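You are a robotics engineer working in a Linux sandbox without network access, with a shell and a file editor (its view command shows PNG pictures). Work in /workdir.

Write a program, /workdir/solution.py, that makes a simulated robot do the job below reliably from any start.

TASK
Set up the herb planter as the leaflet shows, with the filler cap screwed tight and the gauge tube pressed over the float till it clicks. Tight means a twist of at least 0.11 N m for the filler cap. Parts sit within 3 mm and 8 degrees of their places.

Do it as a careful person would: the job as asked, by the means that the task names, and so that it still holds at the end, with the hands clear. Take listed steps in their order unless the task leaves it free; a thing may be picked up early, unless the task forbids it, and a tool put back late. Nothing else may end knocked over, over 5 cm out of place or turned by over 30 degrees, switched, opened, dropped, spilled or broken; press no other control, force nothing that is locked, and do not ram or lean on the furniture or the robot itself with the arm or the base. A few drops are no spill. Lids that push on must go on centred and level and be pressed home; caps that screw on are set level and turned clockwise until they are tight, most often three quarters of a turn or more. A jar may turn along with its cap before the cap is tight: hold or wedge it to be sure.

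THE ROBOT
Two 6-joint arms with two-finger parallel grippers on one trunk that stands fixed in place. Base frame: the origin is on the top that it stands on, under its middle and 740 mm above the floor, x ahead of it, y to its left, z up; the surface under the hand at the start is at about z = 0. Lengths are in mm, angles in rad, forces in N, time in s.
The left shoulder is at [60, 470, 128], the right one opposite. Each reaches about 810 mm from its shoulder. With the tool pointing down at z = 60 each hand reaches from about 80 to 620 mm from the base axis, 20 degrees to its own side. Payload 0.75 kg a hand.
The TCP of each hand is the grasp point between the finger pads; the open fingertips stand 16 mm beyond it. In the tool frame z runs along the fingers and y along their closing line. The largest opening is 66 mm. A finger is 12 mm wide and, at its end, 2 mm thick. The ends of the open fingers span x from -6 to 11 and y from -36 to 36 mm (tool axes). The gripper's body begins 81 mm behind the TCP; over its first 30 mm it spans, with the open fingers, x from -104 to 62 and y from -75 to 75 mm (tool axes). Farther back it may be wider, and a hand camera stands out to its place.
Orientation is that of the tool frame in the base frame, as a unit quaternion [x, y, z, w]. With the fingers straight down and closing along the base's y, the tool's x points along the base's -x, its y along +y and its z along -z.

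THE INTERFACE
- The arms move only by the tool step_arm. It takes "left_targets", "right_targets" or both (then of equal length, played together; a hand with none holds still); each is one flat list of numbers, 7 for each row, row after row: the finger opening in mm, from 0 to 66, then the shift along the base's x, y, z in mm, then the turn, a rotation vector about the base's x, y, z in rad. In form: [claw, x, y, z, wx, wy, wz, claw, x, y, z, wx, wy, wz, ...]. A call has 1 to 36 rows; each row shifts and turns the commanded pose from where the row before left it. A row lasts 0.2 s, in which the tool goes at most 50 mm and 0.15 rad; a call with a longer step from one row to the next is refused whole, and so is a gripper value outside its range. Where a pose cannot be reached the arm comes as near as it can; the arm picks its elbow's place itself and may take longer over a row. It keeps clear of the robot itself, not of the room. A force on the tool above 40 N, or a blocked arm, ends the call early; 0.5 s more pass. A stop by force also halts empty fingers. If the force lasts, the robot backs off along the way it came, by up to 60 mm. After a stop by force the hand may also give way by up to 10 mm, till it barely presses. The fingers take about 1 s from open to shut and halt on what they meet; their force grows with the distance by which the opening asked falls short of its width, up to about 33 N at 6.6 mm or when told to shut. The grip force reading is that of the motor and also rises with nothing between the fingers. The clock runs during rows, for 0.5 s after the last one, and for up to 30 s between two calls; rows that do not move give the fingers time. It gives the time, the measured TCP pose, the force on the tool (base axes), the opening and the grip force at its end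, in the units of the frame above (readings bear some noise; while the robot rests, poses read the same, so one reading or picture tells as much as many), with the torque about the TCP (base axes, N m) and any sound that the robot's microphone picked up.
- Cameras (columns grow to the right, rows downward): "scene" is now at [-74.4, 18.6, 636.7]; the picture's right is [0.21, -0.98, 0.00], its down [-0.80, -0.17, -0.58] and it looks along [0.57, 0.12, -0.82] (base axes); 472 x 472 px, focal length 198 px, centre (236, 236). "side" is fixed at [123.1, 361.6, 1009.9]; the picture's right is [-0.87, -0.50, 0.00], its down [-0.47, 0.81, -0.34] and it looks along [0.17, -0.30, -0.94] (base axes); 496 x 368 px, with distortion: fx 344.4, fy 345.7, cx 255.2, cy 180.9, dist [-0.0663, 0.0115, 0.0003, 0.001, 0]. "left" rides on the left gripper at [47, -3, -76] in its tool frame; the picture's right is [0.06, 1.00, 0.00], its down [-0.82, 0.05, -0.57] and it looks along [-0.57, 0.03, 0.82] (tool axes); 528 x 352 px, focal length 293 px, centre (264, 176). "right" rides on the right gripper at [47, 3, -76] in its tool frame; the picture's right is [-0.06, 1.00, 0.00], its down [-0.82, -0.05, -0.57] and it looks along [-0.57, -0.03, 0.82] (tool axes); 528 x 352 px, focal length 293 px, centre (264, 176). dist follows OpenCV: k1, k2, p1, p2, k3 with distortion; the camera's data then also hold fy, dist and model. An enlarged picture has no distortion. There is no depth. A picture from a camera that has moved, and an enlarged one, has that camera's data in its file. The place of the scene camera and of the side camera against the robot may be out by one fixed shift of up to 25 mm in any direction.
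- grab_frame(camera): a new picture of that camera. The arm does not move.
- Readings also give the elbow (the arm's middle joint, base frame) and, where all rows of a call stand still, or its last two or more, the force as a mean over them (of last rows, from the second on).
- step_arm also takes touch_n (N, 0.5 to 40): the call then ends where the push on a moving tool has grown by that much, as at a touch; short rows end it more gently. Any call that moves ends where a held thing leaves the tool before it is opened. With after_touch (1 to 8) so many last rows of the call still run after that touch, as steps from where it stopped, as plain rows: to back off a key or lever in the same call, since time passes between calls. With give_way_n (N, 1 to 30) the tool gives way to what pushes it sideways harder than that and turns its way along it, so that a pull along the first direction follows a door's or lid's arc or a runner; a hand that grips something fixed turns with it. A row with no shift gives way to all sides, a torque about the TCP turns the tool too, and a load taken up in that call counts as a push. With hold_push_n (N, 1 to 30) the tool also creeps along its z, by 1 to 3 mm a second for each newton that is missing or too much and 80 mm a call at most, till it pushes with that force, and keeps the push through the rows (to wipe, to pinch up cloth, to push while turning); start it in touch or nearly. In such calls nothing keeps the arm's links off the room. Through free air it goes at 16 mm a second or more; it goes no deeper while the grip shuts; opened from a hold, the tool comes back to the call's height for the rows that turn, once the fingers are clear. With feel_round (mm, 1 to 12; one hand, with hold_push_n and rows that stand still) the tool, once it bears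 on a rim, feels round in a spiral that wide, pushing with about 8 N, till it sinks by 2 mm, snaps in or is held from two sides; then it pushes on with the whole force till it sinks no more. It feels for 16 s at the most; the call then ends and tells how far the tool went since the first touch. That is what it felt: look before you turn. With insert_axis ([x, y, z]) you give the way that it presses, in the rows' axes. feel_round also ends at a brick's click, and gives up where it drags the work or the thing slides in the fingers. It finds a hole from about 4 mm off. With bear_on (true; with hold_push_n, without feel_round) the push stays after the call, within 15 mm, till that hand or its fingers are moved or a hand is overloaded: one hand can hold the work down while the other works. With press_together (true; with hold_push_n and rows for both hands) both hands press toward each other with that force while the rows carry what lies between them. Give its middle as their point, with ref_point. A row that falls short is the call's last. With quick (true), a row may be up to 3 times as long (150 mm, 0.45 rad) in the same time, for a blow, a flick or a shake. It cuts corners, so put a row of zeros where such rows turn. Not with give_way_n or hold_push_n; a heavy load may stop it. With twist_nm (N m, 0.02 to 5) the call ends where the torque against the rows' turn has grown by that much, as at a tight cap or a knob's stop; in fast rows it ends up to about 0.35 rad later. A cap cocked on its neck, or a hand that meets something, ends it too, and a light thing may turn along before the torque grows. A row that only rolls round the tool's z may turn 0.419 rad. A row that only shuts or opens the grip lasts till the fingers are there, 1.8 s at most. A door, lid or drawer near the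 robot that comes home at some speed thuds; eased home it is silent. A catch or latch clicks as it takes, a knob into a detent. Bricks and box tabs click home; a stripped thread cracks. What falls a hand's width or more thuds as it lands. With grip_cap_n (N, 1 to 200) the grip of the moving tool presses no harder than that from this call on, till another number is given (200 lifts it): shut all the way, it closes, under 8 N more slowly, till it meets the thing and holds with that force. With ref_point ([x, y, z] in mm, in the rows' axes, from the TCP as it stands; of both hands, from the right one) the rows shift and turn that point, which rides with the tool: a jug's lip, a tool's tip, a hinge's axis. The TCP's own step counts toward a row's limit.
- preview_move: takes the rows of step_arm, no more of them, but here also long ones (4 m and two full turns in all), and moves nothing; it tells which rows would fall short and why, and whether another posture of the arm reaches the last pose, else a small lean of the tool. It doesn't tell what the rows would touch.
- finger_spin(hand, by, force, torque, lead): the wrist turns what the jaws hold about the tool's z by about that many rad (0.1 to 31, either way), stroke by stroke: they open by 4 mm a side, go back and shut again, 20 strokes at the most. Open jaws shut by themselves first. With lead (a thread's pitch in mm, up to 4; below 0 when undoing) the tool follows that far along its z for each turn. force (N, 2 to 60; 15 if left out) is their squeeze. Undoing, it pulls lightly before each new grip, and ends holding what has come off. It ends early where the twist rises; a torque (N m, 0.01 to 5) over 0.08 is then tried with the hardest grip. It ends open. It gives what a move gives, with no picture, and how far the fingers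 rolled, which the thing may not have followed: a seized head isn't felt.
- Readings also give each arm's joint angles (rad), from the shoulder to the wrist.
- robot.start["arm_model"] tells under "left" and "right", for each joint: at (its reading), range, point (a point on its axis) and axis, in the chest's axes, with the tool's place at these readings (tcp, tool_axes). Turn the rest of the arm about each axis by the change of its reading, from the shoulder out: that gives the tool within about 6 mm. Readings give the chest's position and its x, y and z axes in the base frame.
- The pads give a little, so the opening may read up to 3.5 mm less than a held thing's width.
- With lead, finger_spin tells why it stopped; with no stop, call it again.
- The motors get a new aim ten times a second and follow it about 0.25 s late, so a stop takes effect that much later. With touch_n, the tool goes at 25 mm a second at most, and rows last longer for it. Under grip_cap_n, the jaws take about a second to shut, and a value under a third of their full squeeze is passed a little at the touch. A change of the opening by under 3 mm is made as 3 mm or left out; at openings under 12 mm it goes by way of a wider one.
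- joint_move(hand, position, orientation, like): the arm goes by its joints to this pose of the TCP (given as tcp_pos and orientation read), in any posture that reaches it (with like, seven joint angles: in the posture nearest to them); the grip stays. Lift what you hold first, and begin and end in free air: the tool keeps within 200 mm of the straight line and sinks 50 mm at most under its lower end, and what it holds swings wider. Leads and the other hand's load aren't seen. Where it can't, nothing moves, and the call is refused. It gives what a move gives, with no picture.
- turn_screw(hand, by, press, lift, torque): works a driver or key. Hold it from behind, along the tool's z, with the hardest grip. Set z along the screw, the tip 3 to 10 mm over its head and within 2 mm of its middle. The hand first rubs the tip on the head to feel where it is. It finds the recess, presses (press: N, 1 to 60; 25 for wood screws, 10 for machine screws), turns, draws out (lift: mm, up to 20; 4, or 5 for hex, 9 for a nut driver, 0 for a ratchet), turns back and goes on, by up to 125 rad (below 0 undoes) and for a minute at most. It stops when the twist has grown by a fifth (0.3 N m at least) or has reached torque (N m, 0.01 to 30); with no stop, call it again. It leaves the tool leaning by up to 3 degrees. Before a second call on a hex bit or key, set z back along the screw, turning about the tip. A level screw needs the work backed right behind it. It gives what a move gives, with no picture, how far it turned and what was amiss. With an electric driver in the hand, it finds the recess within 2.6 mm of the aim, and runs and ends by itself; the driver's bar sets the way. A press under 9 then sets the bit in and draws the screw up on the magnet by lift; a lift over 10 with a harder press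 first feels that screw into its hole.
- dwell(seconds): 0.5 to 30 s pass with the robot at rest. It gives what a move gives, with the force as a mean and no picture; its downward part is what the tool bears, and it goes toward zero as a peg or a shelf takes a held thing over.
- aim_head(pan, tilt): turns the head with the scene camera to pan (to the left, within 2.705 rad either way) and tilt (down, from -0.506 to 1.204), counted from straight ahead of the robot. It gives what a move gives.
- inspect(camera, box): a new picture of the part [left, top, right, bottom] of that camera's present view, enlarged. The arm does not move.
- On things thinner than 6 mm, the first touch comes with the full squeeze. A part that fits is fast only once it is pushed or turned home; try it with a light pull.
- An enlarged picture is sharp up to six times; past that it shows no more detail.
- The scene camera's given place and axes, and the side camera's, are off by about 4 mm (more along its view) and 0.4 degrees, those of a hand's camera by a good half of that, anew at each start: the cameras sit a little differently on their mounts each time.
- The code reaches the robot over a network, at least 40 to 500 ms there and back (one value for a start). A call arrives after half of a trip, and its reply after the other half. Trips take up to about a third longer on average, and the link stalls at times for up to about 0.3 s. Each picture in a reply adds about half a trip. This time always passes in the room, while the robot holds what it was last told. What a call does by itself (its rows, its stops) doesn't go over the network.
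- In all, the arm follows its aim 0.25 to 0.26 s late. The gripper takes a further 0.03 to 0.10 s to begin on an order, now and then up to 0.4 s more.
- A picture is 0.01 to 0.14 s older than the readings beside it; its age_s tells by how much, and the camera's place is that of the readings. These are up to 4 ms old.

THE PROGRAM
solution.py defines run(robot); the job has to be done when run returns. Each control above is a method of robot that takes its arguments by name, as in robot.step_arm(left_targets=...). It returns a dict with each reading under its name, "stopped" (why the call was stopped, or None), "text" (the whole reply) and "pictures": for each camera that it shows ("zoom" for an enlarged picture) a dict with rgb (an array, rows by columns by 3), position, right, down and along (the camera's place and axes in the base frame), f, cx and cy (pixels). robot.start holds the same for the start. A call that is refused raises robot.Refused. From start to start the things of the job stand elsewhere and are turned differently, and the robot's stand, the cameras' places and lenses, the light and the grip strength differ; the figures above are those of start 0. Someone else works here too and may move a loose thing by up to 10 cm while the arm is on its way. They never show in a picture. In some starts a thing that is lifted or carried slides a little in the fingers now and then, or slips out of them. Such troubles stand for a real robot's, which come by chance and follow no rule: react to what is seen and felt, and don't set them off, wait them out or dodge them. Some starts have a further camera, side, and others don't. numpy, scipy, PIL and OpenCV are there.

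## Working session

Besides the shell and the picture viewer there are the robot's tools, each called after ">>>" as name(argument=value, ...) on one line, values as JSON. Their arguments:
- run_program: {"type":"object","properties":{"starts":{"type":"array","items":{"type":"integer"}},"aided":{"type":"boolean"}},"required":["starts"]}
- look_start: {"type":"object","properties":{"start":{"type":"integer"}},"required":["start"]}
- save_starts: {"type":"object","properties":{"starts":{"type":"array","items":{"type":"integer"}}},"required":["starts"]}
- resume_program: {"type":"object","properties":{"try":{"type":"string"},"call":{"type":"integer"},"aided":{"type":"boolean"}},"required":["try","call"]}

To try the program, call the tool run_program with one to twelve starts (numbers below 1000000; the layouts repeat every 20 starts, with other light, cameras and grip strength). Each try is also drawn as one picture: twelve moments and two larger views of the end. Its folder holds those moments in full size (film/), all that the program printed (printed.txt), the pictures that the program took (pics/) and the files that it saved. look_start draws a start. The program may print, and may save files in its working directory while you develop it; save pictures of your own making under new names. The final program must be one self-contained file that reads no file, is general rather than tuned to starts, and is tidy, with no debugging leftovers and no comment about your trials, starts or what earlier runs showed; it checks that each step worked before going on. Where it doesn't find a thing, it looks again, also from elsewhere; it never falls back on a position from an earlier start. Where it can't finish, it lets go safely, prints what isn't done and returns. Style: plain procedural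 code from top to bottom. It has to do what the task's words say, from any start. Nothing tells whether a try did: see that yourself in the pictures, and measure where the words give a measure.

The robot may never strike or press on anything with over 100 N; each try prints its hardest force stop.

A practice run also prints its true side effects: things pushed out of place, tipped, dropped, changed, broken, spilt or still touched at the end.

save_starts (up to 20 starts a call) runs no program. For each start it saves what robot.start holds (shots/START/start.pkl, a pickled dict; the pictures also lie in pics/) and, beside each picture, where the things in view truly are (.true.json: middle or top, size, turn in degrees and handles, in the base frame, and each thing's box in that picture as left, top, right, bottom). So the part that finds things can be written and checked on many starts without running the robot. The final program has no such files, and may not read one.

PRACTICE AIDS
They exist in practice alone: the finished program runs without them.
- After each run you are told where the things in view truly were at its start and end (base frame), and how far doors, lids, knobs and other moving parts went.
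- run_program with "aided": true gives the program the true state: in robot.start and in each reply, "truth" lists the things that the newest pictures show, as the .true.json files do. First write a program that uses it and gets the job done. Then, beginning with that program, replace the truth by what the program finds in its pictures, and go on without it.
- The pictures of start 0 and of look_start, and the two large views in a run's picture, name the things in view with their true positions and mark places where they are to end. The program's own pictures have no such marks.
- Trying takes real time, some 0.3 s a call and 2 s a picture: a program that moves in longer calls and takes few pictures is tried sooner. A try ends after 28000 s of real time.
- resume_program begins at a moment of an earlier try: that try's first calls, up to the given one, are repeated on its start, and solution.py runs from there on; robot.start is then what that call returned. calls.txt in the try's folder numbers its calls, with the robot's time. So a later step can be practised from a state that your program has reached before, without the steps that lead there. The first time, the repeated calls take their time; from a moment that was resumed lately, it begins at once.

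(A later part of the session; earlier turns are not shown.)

```bash
cd /workdir && cat dev/src/03_state.py dev/src/04_vision.py
```

```text
# ---------------------------------------------------------------- what is known

# An arm's share of the filter: joint offsets, flex, stand, camera mount, and this posture's play.
OFFSET, FLEX, STAND, MOUNT, PLAY = (np.arange(6) + 6 * k for k in range(5))
ARM_DOUBT = np.array([0.015, 0.025, 0.025, 0.04, 0.04, 0.07] + [0.01, 0.015, 0.04, 0.04, 0.03, 0.03]
                     + [0.7] * 3 + [0.002] * 3 + [2.5] * 3 + [0.005] * 3 + [0.0006] * 6)


def camera_axes(picture):
    u, _, v = np.linalg.svd(np.c_[picture["right"], picture["down"], picture["along"]])
    return pose(picture["position"], u @ v)


def new_arm(start, hand, first):
    model = start["arm_model"][hand]
    points = np.array(model["point"])[JOINTS]
    signs = np.where([1, 0, 0, 1, 0, 1], np.sign(model["axis"][0][2]), 1.0)
    upper = points[2] - points[1]
    outward = turn(signs[0] * model["at"][0] * UP)[:, 0]
    tool = pose(start[hand + "_tcp_pos"], np.array(model["tool_axes"]).T)
    return dict(slots=first + np.arange(30), signs=signs, limits=np.array(model["range"])[JOINTS],
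                shoulder=points[1] + np.round(start["chest position"]), upper=length(upper),
                bend=np.arctan2(upper @ outward, upper[2]) - model["at"][1],
                fore=length(points[4] - points[2]), wrist=length(model["tcp"] - points[4]),
                mount=inverse(tool) @ camera_axes(start["pictures"][hand]),
                band=DEAD_BAND.copy(), wound=np.zeros(6), push=0.0, grip=OPEN)


def new_world(robot):
    start = robot.start
    world = dict(robot=robot, things={}, white={}, scene=np.arange(60, 66), heard="",
                 arms={hand: new_arm(start, hand, 30 * k) for k, hand in enumerate(HANDS)},
                 lens=dict(start["pictures"]))
    listed = [(kind, kind, None) for kind in ("planter", "leaflet", "cap", "float", "tube")]
    for number, colour in enumerate(COLOURS, 1):
        listed += [(colour + " pot", "pot", colour), (colour + " marker", "marker", colour),
                   (f"cloche {number}", "cloche", None)]
    for k, (name, kind, colour) in enumerate(listed):
        world["things"][name] = dict(KINDS[kind], name=name, kind=kind, pieces=shape(kind, colour),
                                     slots=66 + 6 * k + np.arange(6), pose=None, on=None,
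                                     in_holder=kind in ("marker", "float", "tube"))
    doubt = np.concatenate([ARM_DOUBT, ARM_DOUBT, [13] * 3, [0.008] * 3, np.zeros(6 * len(listed))])
    world["state"], world["cov"] = np.zeros(len(doubt)), np.diag(doubt ** 2)
    take_readings(world, start)
    return world


def take_readings(world, reply):
    world["reply"] = reply
    for hand, arm in world["arms"].items():
        joints = np.array(reply[hand + "_joint angles"])[JOINTS] * arm["signs"]
        frame, rates = forward(arm, joints)
        rest = reply[hand + "_tcp_pos"] - frame[:3, 3]
        arm["joints"] = joints + rates[:3].T @ np.linalg.solve(rates[:3] @ rates[:3].T + 1e5 * np.eye(3), rest)
        arm["opening"] = reply[hand + "_width"]


def forward(arm, joints):
    """The tool's pose at these joint angles, and how it changes with each of them."""
    waist = turn(joints[0] * UP)
    side = waist[:, 1]
    fore = turn((joints[1] + joints[2]) * side) @ waist
    rolled = fore @ turn(joints[3] * UP)
    axes = rolled @ turn([0, joints[4], 0]) @ turn(joints[5] * UP)
    elbow = arm["shoulder"] + arm["upper"] * turn((joints[1] + arm["bend"]) * side)[:, 2]
    wrist = elbow + arm["fore"] * fore[:, 2]
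    tcp = wrist + arm["wrist"] * axes[:, 2]
    spins = np.array([UP, side, side, fore[:, 2], rolled[:, 1], axes[:, 2]])
    levers = tcp - np.array([arm["shoulder"], arm["shoulder"], elbow, wrist, wrist, wrist])
    return pose(tcp, axes), np.vstack([np.cross(spins, levers).T, spins.T])


def backward(arm, frame):
    """Joint angles for a tool pose, elbow up; a pose too far off gives a stretched arm."""
    reach = frame[:3, 3] - arm["wrist"] * frame[:3, 2] - arm["shoulder"]
    upper, fore = arm["upper"], arm["fore"]
    fold = np.arccos(np.clip((reach @ reach - upper ** 2 - fore ** 2) / (2 * upper * fore), -1, 1))
    pitch = np.arctan2(length(reach[:2]), reach[2]) - np.arctan2(fore * np.sin(fold), upper + fore * np.cos(fold))
    rest = (turn(heading(reach) * UP) @ turn([0, pitch + fold, 0])).T @ frame[:3, :3]
    return np.array([heading(reach), pitch - arm["bend"], fold + arm["bend"], heading(rest[:, 2]),
                     lean(rest), np.arctan2(rest[2, 1], -rest[2, 0])])


def loads(frame, rates, offset=(0, 0, -120)):
    """How hard a weight at this point of the tool pulls on each joint, for a lever of 300 mm."""
    return -(rates[2] + np.cross(rates[3:].T, frame[:3, :3] @ offset)[:, 2]) / 300


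def tool_pose(world, hand, joints=None, state=None):
    """Where the tool truly is at these readings."""
    arm = world["arms"][hand]
    joints = arm["joints"] if joints is None else joints
    errors = (world["state"] if state is None else state)[arm["slots"]]
    frame, rates = forward(arm, joints)
    weight = loads(frame, rates)
    bent = joints + errors[OFFSET] + errors[PLAY]
    bent[1:5] += errors[FLEX[:4]] * weight[1:5]
    bent[3:5] += errors[FLEX[4:]] * (loads(frame, rates, (-30, 0, -120)) - weight)[3:5]
    return nudged(pose(arm["shoulder"]), errors[STAND]) @ shifted(forward(arm, bent)[0], -arm["shoulder"])


def joints_for(world, hand, frame):
    """The readings at which the tool truly has this pose."""
    arm = world["arms"][hand]
    wanted = backward(arm, frame)
    joints = wanted.copy()
    for _ in range(3):
        joints += wrap(wanted - backward(arm, tool_pose(world, hand, joints)))
    return joints


def camera_pose(world, camera, state=None):
    state = world["state"] if state is None else state
    if camera == "scene":
        return nudged(camera_axes(world["lens"]["scene"]), state[world["scene"]])
    return tool_pose(world, camera, state=state) @ mount_pose(world, camera, state)


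def mount_pose(world, hand, state):
    arm = world["arms"][hand]
    return nudged(arm["mount"], state[arm["slots"][MOUNT]])


def own_pose(world, thing, state=None):
    """A thing's pose on what bears it: the table, the planter or a hand."""
    state = world["state"] if state is None else state
    return nudged(thing["pose"], state[thing["slots"]]) if len(thing["slots"]) else thing["pose"]


def thing_pose(world, thing, state=None):
    frame = own_pose(world, thing, state)
    if thing["on"] in HANDS:
        return tool_pose(world, thing["on"], state=state) @ frame
    if thing["on"] == "planter":
        return own_pose(world, world["things"]["planter"], state) @ frame
    return frame


def forget(world, slots, doubt):
    world["state"][slots] = 0
    world["cov"][slots, :] = 0
    world["cov"][:, slots] = 0
    loosen(world, slots, doubt)


def loosen(world, slots, doubt):
    """Adds doubt: a list of deviations, or a matrix whose columns are independent errors."""
    doubt = np.diag(doubt) if np.ndim(doubt) == 1 else doubt
    world["cov"][np.ix_(slots, slots)] += doubt @ doubt.T


def assume(world, thing, on, frame, doubt):
    thing["on"], thing["pose"] = on, frame
    forget(world, thing["slots"], doubt)


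def seen_from(world, camera, thing, state):
    """A thing's pose in a camera's axes, and how it changes with the state."""
    def relative(values):
        if thing["on"] == camera:
            return inverse(mount_pose(world, camera, values)) @ own_pose(world, thing, values)
        return inverse(camera_pose(world, camera, values)) @ thing_pose(world, thing, values)

    shares = {"scene": world["scene"], "planter": world["things"]["planter"]["slots"], None: [],
              **{hand: arm["slots"] for hand, arm in world["arms"].items()}}
    frame, rates = relative(state), np.zeros((6, len(state)))
    for slot in {*thing["slots"], *shares[camera], *shares[thing["on"]]}:
        moved = state.copy()
        moved[slot] += 1e-4
        rates[:, slot] = gap(relative(moved), frame) / 1e-4
    return frame, rates


def absorb(world, camera, thing, fit, limit=np.inf):
    """Kalman update from a fitted outline; a fit that is too much of a surprise is left out."""
    state, cov = world["state"], world["cov"]
    size = max(thing["radius"], thing["height"] / 2)
    flaws = fit["rows"] @ np.c_[np.diag([0.08] * 3 + [0.12 / size] * 3), np.append(fit["frame"][:3, 3], [0] * 3) * 0.2 / size]
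    noise = np.eye(6) + flaws @ flaws.T
    guess = state
    for _ in range(3):
        frame, rates = seen_from(world, camera, thing, guess)
        rates = fit["rows"] @ rates
        news = rates @ (guess - state) - fit["rest"] - fit["rows"] @ gap(frame, fit["frame"])
        spread = np.linalg.inv(rates @ cov @ rates.T + noise)
        gain = cov @ rates.T @ spread
        guess, before = state + gain @ news, guess
        if np.abs(guess - before).max() < 0.5:
            break
    fit["surprise"] = news @ spread @ news
    if fit["surprise"] > limit:
        return False
    keep = np.eye(len(state)) - gain @ rates
    world["state"], world["cov"] = guess, keep @ cov @ keep.T + gain @ noise @ gain.T
    return True


# ---------------------------------------------------------------- outlines in pictures

# For each cue: the mix of red, green and blue that stands out, a good contrast in that mix,
# the half width of a ring (0 for an edge), and the test for its colour.
CUES = {
    "white": ((0, 0.3, 0.7), 30, 0, lambda r, g, b: (b > 0.6 * r) & (r > 0.75 * g) & (b > 40)),
    "paper": ((-1, 0, 1), 14, 0, lambda r, g, b: (b > 0.72 * r) & (r > 0.9 * g) & (b > 40)),
    "black": ((-0.4, -0.4, -0.2), 16, 0, lambda r, g, b: (r < 85) & (r < 1.45 * b + 10) & (g < 1.25 * r + 4)),
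    "orange": ((1, -1, 0), 22, 0, lambda r, g, b: (g < 0.6 * r) & (g > 0.2 * r) & (b < 0.42 * r) & (r > 30)),
    "yellow": ((0, 1, -1), 25, 0, lambda r, g, b: (b < 0.48 * g) & (g > 0.62 * r) & (g < 1.05 * r) & (r > 30)),
    "blue": ((-1, 0, 1), 25, 0, lambda r, g, b: (b > 1.4 * r + 4) & (b > 1.1 * g)),
    "red": ((1, -1, 0), 35, 0, lambda r, g, b: (g < 0.42 * r) & (b > 0.4 * g) & (r > 35)),
    "green": ((-1, 1, 0), 12, 0, lambda r, g, b: (g > 1.25 * r) & (b > 0.65 * g) & (b < 1.1 * g) & (g > 30)),
    "cork": ((1, 0, -1), 20, 0, lambda r, g, b: (r > 1.45 * b) & (g > 0.5 * r)),
    "glass": ((-2, 1, 0), 14, 0, lambda r, g, b: r < 1.6 * b),
    "band": ((-2, 1.2, 0), 12, 2.4, lambda r, g, b: g > 0.95 * r),
    "line": ((-1, -0.5, 1), 10, 1.2, lambda r, g, b: b > 0.7 * r),
}


def take_view(world, camera, point=None, radius=None):
    """A picture, enlarged to this radius round a point if one is given."""
    robot, lens = world["robot"], world["lens"][camera]
    size = np.array(lens["rgb"].shape[1::-1])
    share = 1.0
    if point is not None:
        point = apply(inverse(camera_pose(world, camera)), point)
        share = np.clip(2 * radius * lens["f"] / max(point[2], 1) / size[1], 1 / 6, 1)
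    if share > 0.9:
        picture = robot.grab_frame(camera=camera)["pictures"][camera]
    else:
        corner = np.clip(pixels(lens, point) - share * size / 2, 0, size * (1 - share))
        box = [int(v) for v in (*corner, *(corner + share * size))]
        picture = robot.inspect(camera=camera, box=box)["pictures"]["zoom"]
    return dict(picture, camera=camera, cues={})


def pixels(view, points):
    return points[..., :2] / np.maximum(points[..., 2:], 1) * view["f"] + [view["cx"] - 0.5, view["cy"] - 0.5]


def sample(image, places):
    places = places.astype(np.float32)
    return cv2.remap(image, places[..., 0], places[..., 1], cv2.INTER_LINEAR, borderMode=cv2.BORDER_REPLICATE)


def cue_images(world, view, cue, blur):
    """The picture in the cue's mix of colours, and where it has the cue's colour."""
    if (cue, blur) not in view["cues"]:
        rgb = cv2.GaussianBlur(view["rgb"].astype(np.float32), (0, 0), 0.8) / world["white"].get(view["camera"], 1)
        mix, _, _, test = CUES[cue]
        fits = test(*rgb.transpose(2, 0, 1)).astype(np.float32)
        fits[[0, -1]] = fits[:, [0, -1]] = 0
        view["cues"][cue, blur] = cv2.GaussianBlur(rgb @ np.float32(mix), (0, 0), blur + 0.01), fits
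    return view["cues"][cue, blur]


def gripper(world, hand):
    arm = world["arms"][hand]
    if abs(arm.get("shaped", -1) - arm["opening"]) > 0.15:
        arm["shaped"], arm["pieces"] = arm["opening"], gripper_shape(arm["opening"])
    return dict(name=hand, kind="gripper", pieces=arm["pieces"], slots=[], pose=np.eye(4), on=hand, in_holder=False,
                radius=40.0, height=0.0, need=0.55)


def hidden(solid, eye, points, margin, beyond=1.0):
    """Which lines of sight from the eye to the points pass through the solid, grown by a margin."""
    rays = points - eye
    result = length(np.cross(solid["middle"] - eye, rays)) < (solid["reach"] + 3) * length(rays)
    if result.any():
        slope = rays[result] @ solid["planes"][:, :3].T + 1e-9
        cross = (margin - solid["planes"] @ np.append(eye, 1)) / slope
        enter = np.where(slope < 0, cross, 0).max(1)
        result[result] = enter < np.minimum(np.where(slope > 0, cross, beyond).min(1), beyond)
    return result


def piece_outline(part, frame, eye):
    """Points along a piece's outline (own axes) and their outward normals in the picture."""
    corners = part["corners"]
    if part["role"] == "hole" and corners[0, 2] != corners[-1, 2]:
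        top, bottom = np.split(corners, 2)
        corners = np.where((((eye - top) * (top - top.mean(0))).sum(1) > 0)[:, None], top, bottom)
    seen = apply(frame, corners)
    corners, seen = corners[seen[:, 2] > 8], seen[seen[:, 2] > 8]
    if len(seen) < 4:
        return np.zeros((0, 3)), np.zeros((0, 2))
    flat = seen[:, :2] / seen[:, 2:]
    begin = cv2.convexHull((flat * 1000).astype(np.float32), returnPoints=False).ravel()
    end = np.roll(begin, -1)
    spans = length(corners[end] - corners[begin]) + 1e-9
    along = (np.arange(part["samples"]) + 0.5) / part["samples"] * spans.sum()
    edge = np.searchsorted(np.cumsum(spans), along)
    back = ((np.cumsum(spans)[edge] - along) / spans[edge])[:, None]
    normals = (flat[end] - flat[begin])[edge] @ [[0, -1], [1, 0]]
    normals *= (-1 if part["role"] == "hole" else 1) / (length(normals)[:, None] + 1e-12)
    return back * corners[begin[edge]] + (1 - back) * corners[end[edge]], normals


def outline(view, thing, frame, screens=()):
    """The visible outline of a thing at this pose in the camera's axes: (cue, points, normals) each."""
    eye = inverse(frame)[:3, 3]
    parts = [part for part in thing["pieces"] if part["cue"]]
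    traced = [piece_outline(part, frame, eye) for part in parts]
    points, normals = (np.vstack(arrays) for arrays in zip(*traced))
    owner = np.repeat(np.arange(len(parts)), [len(found) for found, _ in traced])
    cues = np.array([part["cue"] for part in parts])[owner]
    keep = points[:, 2] > (24 if thing["in_holder"] else -25)
    facing = np.abs((points * (eye - points))[:, :2].sum(1)) > 0.5 * length(points[:, :2]) * length((eye - points)[:, :2])
    keep &= facing | np.array([part["role"] != "ring" for part in parts])[owner]
    for solid in thing["pieces"]:
        if solid["role"] == "solid":
            other = np.array([part is not solid and part["role"] != "hole" for part in parts])[owner]
            alike = other & (cues == solid["cue"])
            keep[other] &= ~hidden(solid, eye, points[other], -0.2)
            keep[alike] &= ~hidden(solid, eye, points[alike], 0.3, 3.0)
    for solid, placed in screens:
        keep[keep] = ~hidden(solid, placed[:3, 3], apply(placed @ frame, points[keep]), 1.0)
    if screens:
        places = pixels(view, apply(frame, points))
        keep &= ((places > 4) & (places < np.array(view["rgb"].shape[1::-1]) - 5)).all(1)
    return [(cue, points[keep & (cues == cue)], normals[keep & (cues == cue)]) for cue in sorted(set(cues[keep]))]


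def screens_for(world, camera, thing):
    """The solids that may hide a thing, each with the camera's pose in its axes."""
    eye = camera_pose(world, camera)
    screens = []
    for other in [*world["things"].values(), *(gripper(world, hand) for hand in HANDS)]:
        if other["name"] != thing["name"] and other["pose"] is not None:
            placed = inverse(thing_pose(world, other)) @ eye
            screens += [(part, placed) for part in other["pieces"] if part["role"] == "solid"]
    return screens


def response(world, view, cue, places, normals, scale, span):
    """How well the cue shows at these pixels, 1 for a good contrast; scale is in pixels a mm."""
    _, contrast, ring, _ = CUES[cue]
    image, fits = cue_images(world, view, cue, int(ring * scale / 2) / 2)
    step = normals * max(span, ring * scale)
    inner, outer = sample(image, places - step), sample(image, places + step)
    if ring:
        rise = sample(image, places) - (inner + outer) / 2 - np.abs(inner - outer) / 2
        return rise * sample(fits, places) / contrast
    return (inner - outer) * sample(fits, places - step - normals) / contrast


def slide(world, view, thing, frame, shifts, step, screens=()):
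    """Tries the outline at each shift (camera axes); gives the best score and its pose."""
    scores, count = np.zeros(len(shifts)), 0
    for cue, points, normals in outline(view, thing, frame, screens):
        seen = apply(frame, points[::2])
        scale = view["f"] / np.median(seen[:, 2])
        places = pixels(view, seen + shifts[:, None])
        scores += np.clip(response(world, view, cue, places, normals[::2], scale, max(1.5, step * scale)), -0.5, 1).sum(1)
        count += len(seen)
    best = np.argmax(scores - 1e-3 * length(shifts))
    return scores[best] / (count + 5), shifted(frame, shifts[best])


def grid(axes, reach, step):
    """Shifts over a square that two axes span."""
    ticks = np.arange(-int(reach / step), int(reach / step) + 1) * step
    return np.stack(np.meshgrid(ticks, ticks), -1).reshape(-1, 2) @ axes


def edges_near(world, view, traced, frame, reach):
    """For each point of an outline: the offset in pixels to its edge, that edge's strength,
    the offset's rate of change with the pose and with a swelling of the outline, and its noise."""
    found = []
    for cue, points, normals in traced:
        seen = apply(frame, points)
        scale = view["f"] / seen[:, 2]
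        half = np.ceil(max(2.5, reach * np.median(scale)))
        ticks = np.arange(-half - 0.5, half + 0.6, 0.5)
        places = pixels(view, seen)[:, None] + normals[:, None] * ticks[:, None]
        values = response(world, view, cue, places, normals[:, None], np.median(scale), 1.5)
        peak = 1 + np.argmax((values * np.exp(-0.5 * (ticks / half) ** 2))[:, 1:-1], 1)
        for _ in range(2):
            near = np.take_along_axis(values, peak[:, None] + [-1, 0, 1], 1)
            peak = np.clip(peak + np.argmax(near, 1) - 1, 1, len(ticks) - 2)
        before, top, after = np.take_along_axis(values, peak[:, None] + [-1, 0, 1], 1).T
        offsets = ticks[peak] + np.clip((before - after) / np.minimum(before - 2 * top + after, -1e-6), -1, 1) / 4
        across = np.c_[normals, -(normals * seen[:, :2]).sum(1) / seen[:, 2]] * scale[:, None]
        rates = np.c_[across, np.cross(seen - frame[:3, 3], across), 0.3 + 0.08 * scale]
        found.append((offsets, np.where(top >= np.maximum(before, after), top, 0), rates,
                      0.35 + scale * (0.11 + 0.06 * CUES[cue][2])))
    return [np.concatenate(column) for column in zip(*found)]


def fit_outline(world, view, thing, frame, prior, screens, reaches=(3.0, 2.0, 1.2, 0.8)):
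    """Pulls a thing's outline onto the picture's edges. Gives the pose in the camera's axes,
    the share of the outline that is borne out, and what the picture tells about that pose."""
    stiffness = np.eye(7)
    stiffness[:6, :6] = np.linalg.inv(prior)
    first, swell = frame, 0.0
    for reach in reaches:
        traced = outline(view, thing, frame, screens)
        if sum(len(points) for _, points, _ in traced) < 14:
            return None
        offsets, strength, rates, sigma = edges_near(world, view, traced, frame, reach)
        tolerance = sigma * max(1.0, 1.2 * reach)
        offsets, step = offsets - swell * rates[:, 6], np.zeros(7)
        for _ in range(6):
            weights = np.clip(2 * strength - 0.6, 0, 1) / (1 + ((offsets - rates @ step) / tolerance) ** 2) ** 2 / sigma ** 2
            step = np.linalg.solve(rates.T @ (rates * weights[:, None]) + stiffness,
                                   rates.T @ (weights * offsets) - stiffness @ np.append(gap(frame, first), swell))
        frame, swell = nudged(frame, step[:6]), swell + step[6]
    misses = rates @ step - offsets
    system = np.c_[rates[:, 6], rates[:, :6], misses] * np.sqrt(weights)[:, None]
    system = np.linalg.qr(np.vstack([system, [1, 0, 0, 0, 0, 0, 0, swell]]), mode="r")
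    good = (strength > 0.35) & (np.abs(misses) < 1.5 * sigma)
    return dict(frame=frame, rows=system[1:7, 1:7], rest=system[1:7, 7], support=good.sum() / (len(good) + 4),
                count=good.sum())


def fit_near(world, view, thing, slack=0.0):
    """Fits a thing near where it is believed to be, or up to slack farther off."""
    camera = view["camera"]
    frame, rates = seen_from(world, camera, thing, world["state"])
    prior = rates @ world["cov"] @ rates.T
    screens = screens_for(world, camera, thing)
    reach = min(3.5 * np.sqrt(np.linalg.eigvalsh(prior[:3, :3])[-1]) + 2.5, 45) + slack
    step = max(0.8, reach / 28)
    axes = np.eye(3)[:2] if thing["on"] == camera else camera_pose(world, camera)[:2, :3]
    score, frame = slide(world, view, thing, frame, grid(axes, reach, step), step, screens)
    prior = 4 * prior + np.diag([0.3] * 3 + [0.003] * 3) ** 2
    prior[:3, :3] += 4 * axes.T @ axes
    reaches = (8.0, 5.0) if reach > 12 and thing["kind"] == "planter" else ()
    return fit_outline(world, view, thing, frame, prior, screens, reaches + (3.0, 2.0, 1.2, 0.8)) if score > 0.1 else None
```

```bash
cd /workdir && cat dev/src/05_motion.py dev/src/06_find.py
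```

```text
# ---------------------------------------------------------------- moving

def command(world, control, **arguments):
    """Calls a control of the robot, takes in its readings and tells why it stopped, if it did."""
    before = {hand: arm["joints"] for hand, arm in world["arms"].items()}
    take_readings(world, getattr(world["robot"], control)(**arguments))
    for hand, arm in world["arms"].items():
        moved = np.abs(arm["joints"] - before[hand])
        forget(world, arm["slots"][PLAY[moved > 0.0007]], ARM_DOUBT[PLAY[moved > 0.0007]])
        loosen(world, arm["slots"][OFFSET], [0.0008 * min(moved.max(), 1)] * 6)
    world["heard"] += world["reply"]["text"]
    return world["reply"]["stopped"]


def aim_for(arm, joints, push):
    """The pose to ask for so that the joints rest here against friction, sag and a push downward."""
    frame, rates = forward(arm, joints)
    return forward(arm, joints + arm["wound"] - SAG * loads(frame, rates) - push * rates[2] / STIFFNESS)[0]


def drive(world, hand, path, push=0.0, **options):
    """Takes the joints along a path, a row for each point, while the push goes over to a new value."""
    arm = world["arms"][hand]
    anchor, aim, rows = arm["joints"], aim_for(arm, arm["joints"], arm["push"]), []
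    for joints, arm["push"] in zip(path, np.linspace(arm["push"], push, len(path) + 1)[1:]):
        moving = np.abs(joints - anchor) > 0.0008
        arm["wound"] = np.where(moving, arm["band"] * np.sign(joints - anchor), arm["wound"])
        anchor = np.where(moving, joints, anchor)
        aim, before = aim_for(arm, anchor, arm["push"]), aim
        step = gap(aim, before)
        parts = int(max(length(step[:3]) / 49, length(step[3:]) / 0.148)) + 1
        rows += [[arm["grip"], *(step / parts)]] * parts
    for first in range(0, len(rows), 36):
        stopped = command(world, "step_arm", **{hand + "_targets": np.ravel(rows[first:first + 36]).tolist()}, **options)
        if stopped:
            return stopped
    return None


def joint_room(arm, joints):
    """How far the joints are from their limits and the elbow from being stretched."""
    return min((joints - arm["limits"][:, 0]).min(), (arm["limits"][:, 1] - joints).min(),
               joints[2] - arm["bend"] - 0.3, joints[4] - 0.2)


def line(world, hand, frame, pace=36.0, **options):
    """Moves the tool straight to a pose, by up to pace mm a row, with a soft start and end."""
    arm = world["arms"][hand]
    first, last, wound = arm["joints"], joints_for(world, hand, frame), arm["wound"]
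    if joint_room(arm, last) < -0.05:
        raise Trouble(f"the {hand} hand does not reach there")
    begin, end = forward(arm, first)[0], forward(arm, last)[0]
    step = gap(end, begin)
    count = int(max(length(step[:3]) / pace, length(step[3:]) / 0.125, np.abs(last - first).max() / 0.14)) + 2
    speeds = np.minimum(np.minimum(np.arange(1, count + 1) / 2, np.arange(count, 0, -1) / 3), 1)
    path = [backward(arm, pose(begin[:3, 3] + share * step[:3], forward(arm, first + share * (last - first))[0][:3, :3]))
            for share in np.cumsum(speeds) / speeds.sum()]
    stopped = drive(world, hand, path, **options)
    if stopped:
        raise Trouble(stopped)
    return np.where(wound * arm["wound"] < 0, (last - arm["joints"]) * np.sign(arm["wound"]), 0)


def settle(world, hand, frame, point=(0, 0, FINGERTIP), within=0.5):
    """Corrects the tool in free air till a point of it is in place, and learns the joints' friction."""
    arm = world["arms"][hand]
    for _ in range(5):
        here = tool_pose(world, hand)
        if length((apply(frame, point) - apply(here, point)) * [1, 1, 0.5]) < within and length(gap(frame, here)[3:]) < 0.012:
            break
        shortfall = line(world, hand, frame)
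        arm["band"] = np.clip(arm["band"] + 0.15 * np.clip(shortfall, -0.006, 0.006), 0.3 * DEAD_BAND, 2.5 * DEAD_BAND)
        arm["wound"] = arm["band"] * np.sign(arm["wound"])


def set_grip(world, hand, opening, force=200):
    world["arms"][hand]["grip"] = float(min(opening, OPEN))
    drive(world, hand, [world["arms"][hand]["joints"]], world["arms"][hand]["push"], grip_cap_n=force)


def held_by(world, hand):
    return next((thing for thing in world["things"].values() if thing["on"] == hand), None)


def within_reach(arm, frame):
    """The pose, drawn in toward the shoulder as far as the arm needs."""
    reach = frame[:3, 3] - arm["wrist"] * frame[:3, 2] - arm["shoulder"]
    most = np.sqrt((0.965 * (arm["upper"] + arm["fore"])) ** 2 - reach[2] ** 2)
    return shifted(frame, reach * [1, 1, 0] * min(most / length(reach[:2]) - 1, 0))


def raised(world, hand, frame, below):
    """The pose lifted till all that hangs so far below the TCP passes over the things on the table."""
    tops = [thing_pose(world, thing)[2, 3] + thing["height"] for thing in world["things"].values()
            if thing["pose"] is not None and thing["on"] not in HANDS and thing["kind"] != "leaflet"]
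    return within_reach(world["arms"][hand], shifted(frame, UP * max(max(tops + [90]) + 22 + below - frame[2, 3], 0)))


def travel(world, hand, frame):
    """Moves up, across and down to a pose."""
    load = held_by(world, hand)
    below = length(own_pose(world, load)[:3, 3]) if load else FINGERTIP
    stops = [raised(world, hand, tool_pose(world, hand), below), raised(world, hand, frame, below), frame]
    for stop in stops:
        if length(gap(stop, tool_pose(world, hand)) * [1, 1, 1, 100, 100, 100]) > 8:
            line(world, hand, stop)


def tool_axes(yaw, tilt):
    """Fingers down, the camera looking toward the heading yaw, and the fingers tilted that way."""
    return turn(yaw * UP) @ np.diag([-1.0, 1, -1]) @ turn([0, -tilt, 0])


def park(world, hand):
    """Takes an empty hand aside, to where its camera watches the planter."""
    side = np.sign(world["arms"][hand]["shoulder"][1])
    planter = world["things"]["planter"]
    middle = np.array([350.0, 140 * side, 0]) if planter["pose"] is None else thing_pose(world, planter)[:3, 3]
    place = np.array([340, middle[1] + 400 * side, 250])
    travel(world, hand, pose(place, tool_axes(heading(middle - place), 0.5)))
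    if world["arms"][hand]["grip"] < OPEN:
        set_grip(world, hand, OPEN)


# ---------------------------------------------------------------- finding things

def borne_out(thing, fit, margin=0.0):
    return fit is not None and fit["support"] > thing["need"] + margin and fit["count"] > 18


def known_parts(world):
    return [thing for thing in world["things"].values() if "hold" in thing and thing["pose"] is not None]


def middle_of(world, thing):
    return apply(thing_pose(world, thing), UP * thing["height"] / 2)


def balance(world, view, fit):
    """Takes a camera's colour cast and brightness from the planter's white deck."""
    spots = np.array([(x, y, DECK) for x in range(-135, 90, 5) for y in (-48, 16)], float)
    colours = sample(view["rgb"].astype(np.float32), pixels(view, apply(fit["frame"], spots))[None])[0]
    world["white"][view["camera"]] = np.percentile(colours, 65, axis=0).astype(np.float32) / [165, 160, 150]
    view["cues"].clear()


def see(world, view, thing, slack=0.0):
    """Updates what is known from a thing's outline in a picture; tells whether it showed there."""
    camera = view["camera"]
    fit = fit_near(world, view, thing, slack)
    if not borne_out(thing, fit):
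        return False
    if thing["kind"] == "planter" and camera not in world["white"]:
        balance(world, view, fit)
    if absorb(world, camera, thing, fit, 30):
        return True
    if not borne_out(thing, fit, 0.12) or thing["kind"] == "gripper":
        return False
    loosen(world, thing["slots"], [6, 6, 0, 0, 0, 0.05] if thing["on"] is None else [4, 4, 4, 0.08, 0.08, 0.08])
    if camera in HANDS:
        loosen(world, world["arms"][camera]["slots"][OFFSET], [0.002] * 6)
    fit = fit_near(world, view, thing, slack)
    return borne_out(thing, fit) and absorb(world, camera, thing, fit, 60)


def free_of_things(world, thing, places):
    """How much room a thing would have at each of these places on the table."""
    room = np.full(len(places), 1e3)
    for other in world["things"].values():
        if other is not thing and other["pose"] is not None and other["on"] is None:
            local = apply(inverse(thing_pose(world, other)), places)[:, :2]
            middle, half = FOOTPRINTS.get(other["kind"], (0, 0))
            distance = length(np.maximum(np.abs(local - middle) - half, 0))
            room = np.minimum(room, distance - (0 if other["kind"] in FOOTPRINTS else other["radius"]))
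    return room


def scan(world, view, thing, rests, middle, reach):
    """The best fit of a thing, resting in one of these ways, within reach of a point on the table."""
    eye = camera_pose(world, view["camera"])
    step = 8.0 if thing["kind"] in FOOTPRINTS else 2.0
    cell = grid(np.eye(3)[:2], 25 * step, step)
    tried = []
    for place in grid(np.eye(3)[:2], reach + 25 * step, 50 * step) + [*middle[:2], 0]:
        shifts = cell[(free_of_things(world, thing, place + cell) > 3) & (np.abs((place + cell)[:, :2] - middle[:2]) < reach).all(1)]
        if len(shifts):
            tried += [slide(world, view, thing, inverse(eye) @ shifted(rest, place), shifts @ eye[:3, :3], step)
                      for rest in rests]
    axes = np.kron(np.eye(2), eye[:3, :3])
    prior = axes.T @ np.diag([3 * step, 3 * step, 8, 0.015, 0.015, 0.2]) ** 2 @ axes
    screens = screens_for(world, view["camera"], thing)
    reaches = (2.0 * step, 1.5 * step, step, 0.6 * step, 1.5, 0.8)
    fits = [fit_outline(world, view, thing, frame, prior, screens, reaches)
            for score, frame in sorted(tried, key=lambda pair: -pair[0])[:6] if score > 0.1]
    return max((fit for fit in fits if borne_out(thing, fit)), key=lambda fit: fit["support"] * fit["count"], default=None)


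def find(world, thing, tiles, level):
    """Searches pictures, each given with the middle and reach of its area, for a standing thing."""
    thing["pose"], thing["on"] = None, None
    yaws = {"planter": range(0, 360, 9), "leaflet": range(-12, 13, 4), "marker": range(-120, -59, 15)}
    rests = [upright(level * UP, np.radians(yaw)) for yaw in yaws.get(thing["kind"], [0])]
    fits = [(scan(world, view, thing, rests, middle, reach), view) for view, middle, reach in tiles]
    fit, view = max(fits, key=lambda pair: pair[0]["support"] * pair[0]["count"] if pair[0] else 0)
    if fit is None:
        return False
    frame = camera_pose(world, view["camera"]) @ fit["frame"]
    sure = 0.1 if thing["kind"] == "planter" else 3.0 if thing["kind"] == "leaflet" else 1.0
    assume(world, thing, None, upright([*frame[:2, 3], level], heading(frame[:3, 0])),
           [30, 30, 0.5 * sure, 0.01 * sure, 0.01 * sure, 0.1 * (thing["kind"] in yaws)])
    if thing["kind"] == "planter" and view["camera"] not in world["white"]:
        balance(world, view, fit)
    return absorb(world, view["camera"], thing, fit)


def scene_tiles(world, middles, reach):
    return [(take_view(world, "scene", [*middle[:2], 35], 1.3 * reach), np.array(middle), reach) for middle in middles]


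def survey(world):
    """Finds the planter, the leaflet and the parts with the scene camera."""
    things = world["things"]
    for hand in HANDS:
        park(world, hand)
    if not find(world, things["planter"], scene_tiles(world, [(350, 80)], 260), 0):
        raise Trouble("the planter is not to be seen")
    middle = thing_pose(world, things["planter"])[:2, 3]
    see(world, take_view(world, "scene", middle_of(world, things["planter"]), 170), things["planter"])
    find(world, things["leaflet"], [(take_view(world, "scene", [580, middle[1], 130], 380), [550, middle[1]], 190)], 0)
    tiles = scene_tiles(world, [(350, middle[1] + side) for side in (-420, -260, 240, 400)], 148)
    for thing in things.values():
        if "hold" in thing:
            find(world, thing, tiles, TRAY_FLOOR)
    world["tray spots"] = np.array([middle_of(world, thing) for thing in known_parts(world)])


def sight_pose(world, hand, eye, point, roll):
    """The tool pose that puts the hand's camera at eye, with the point in front of the fingertips."""
    ray = (point - eye) / length(point - eye)
    axes = turn(roll * ray) @ tool_axes(heading(ray), np.arccos(-ray[2]) - 0.3)
    return within_reach(world["arms"][hand], pose(eye - axes @ world["arms"][hand]["mount"][:3, 3], axes))


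def look_about(world, hand):
    """Fits the fingers and all that stands in the hand's whole picture."""
    view = take_view(world, hand)
    seen = see(world, view, world["things"]["planter"], 0 if hand in world["white"] else 50)
    if hand in world["white"]:
        see(world, view, gripper(world, hand))
        for thing in known_parts(world):
            if length(middle_of(world, thing) - tool_pose(world, hand)[:3, 3]) < 330:
                seen |= see(world, view, thing)
    return seen


def calibrate(world, hand):
    """Learns an arm's errors by looking at the planter and the parts from several postures."""
    shoulder = world["arms"][hand]["shoulder"]
    planter = middle_of(world, world["things"]["planter"])
    parts = [middle_of(world, thing) for thing in known_parts(world)]
    tray = np.mean(sorted(parts + [planter], key=lambda place: length(place - shoulder))[:5], 0)
    look_about(world, hand)
    for point, short, height, roll in ((planter, 260, 360, 0), (planter, 130, 330, 1.3), (planter, 190, 300, -1.3),
                                       (tray, 60, 310, -1.3), (tray, 100, 290, 0), (tray, 30, 310, 1.3)):
        inward = (shoulder - point)[:2]
        eye = np.append(point[:2] + inward / length(inward) * max(short, length(inward) - 500), height)
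        line(world, hand, sight_pose(world, hand, eye, point, roll))
        look_about(world, hand)
    park(world, hand)
    look_about(world, hand)
```

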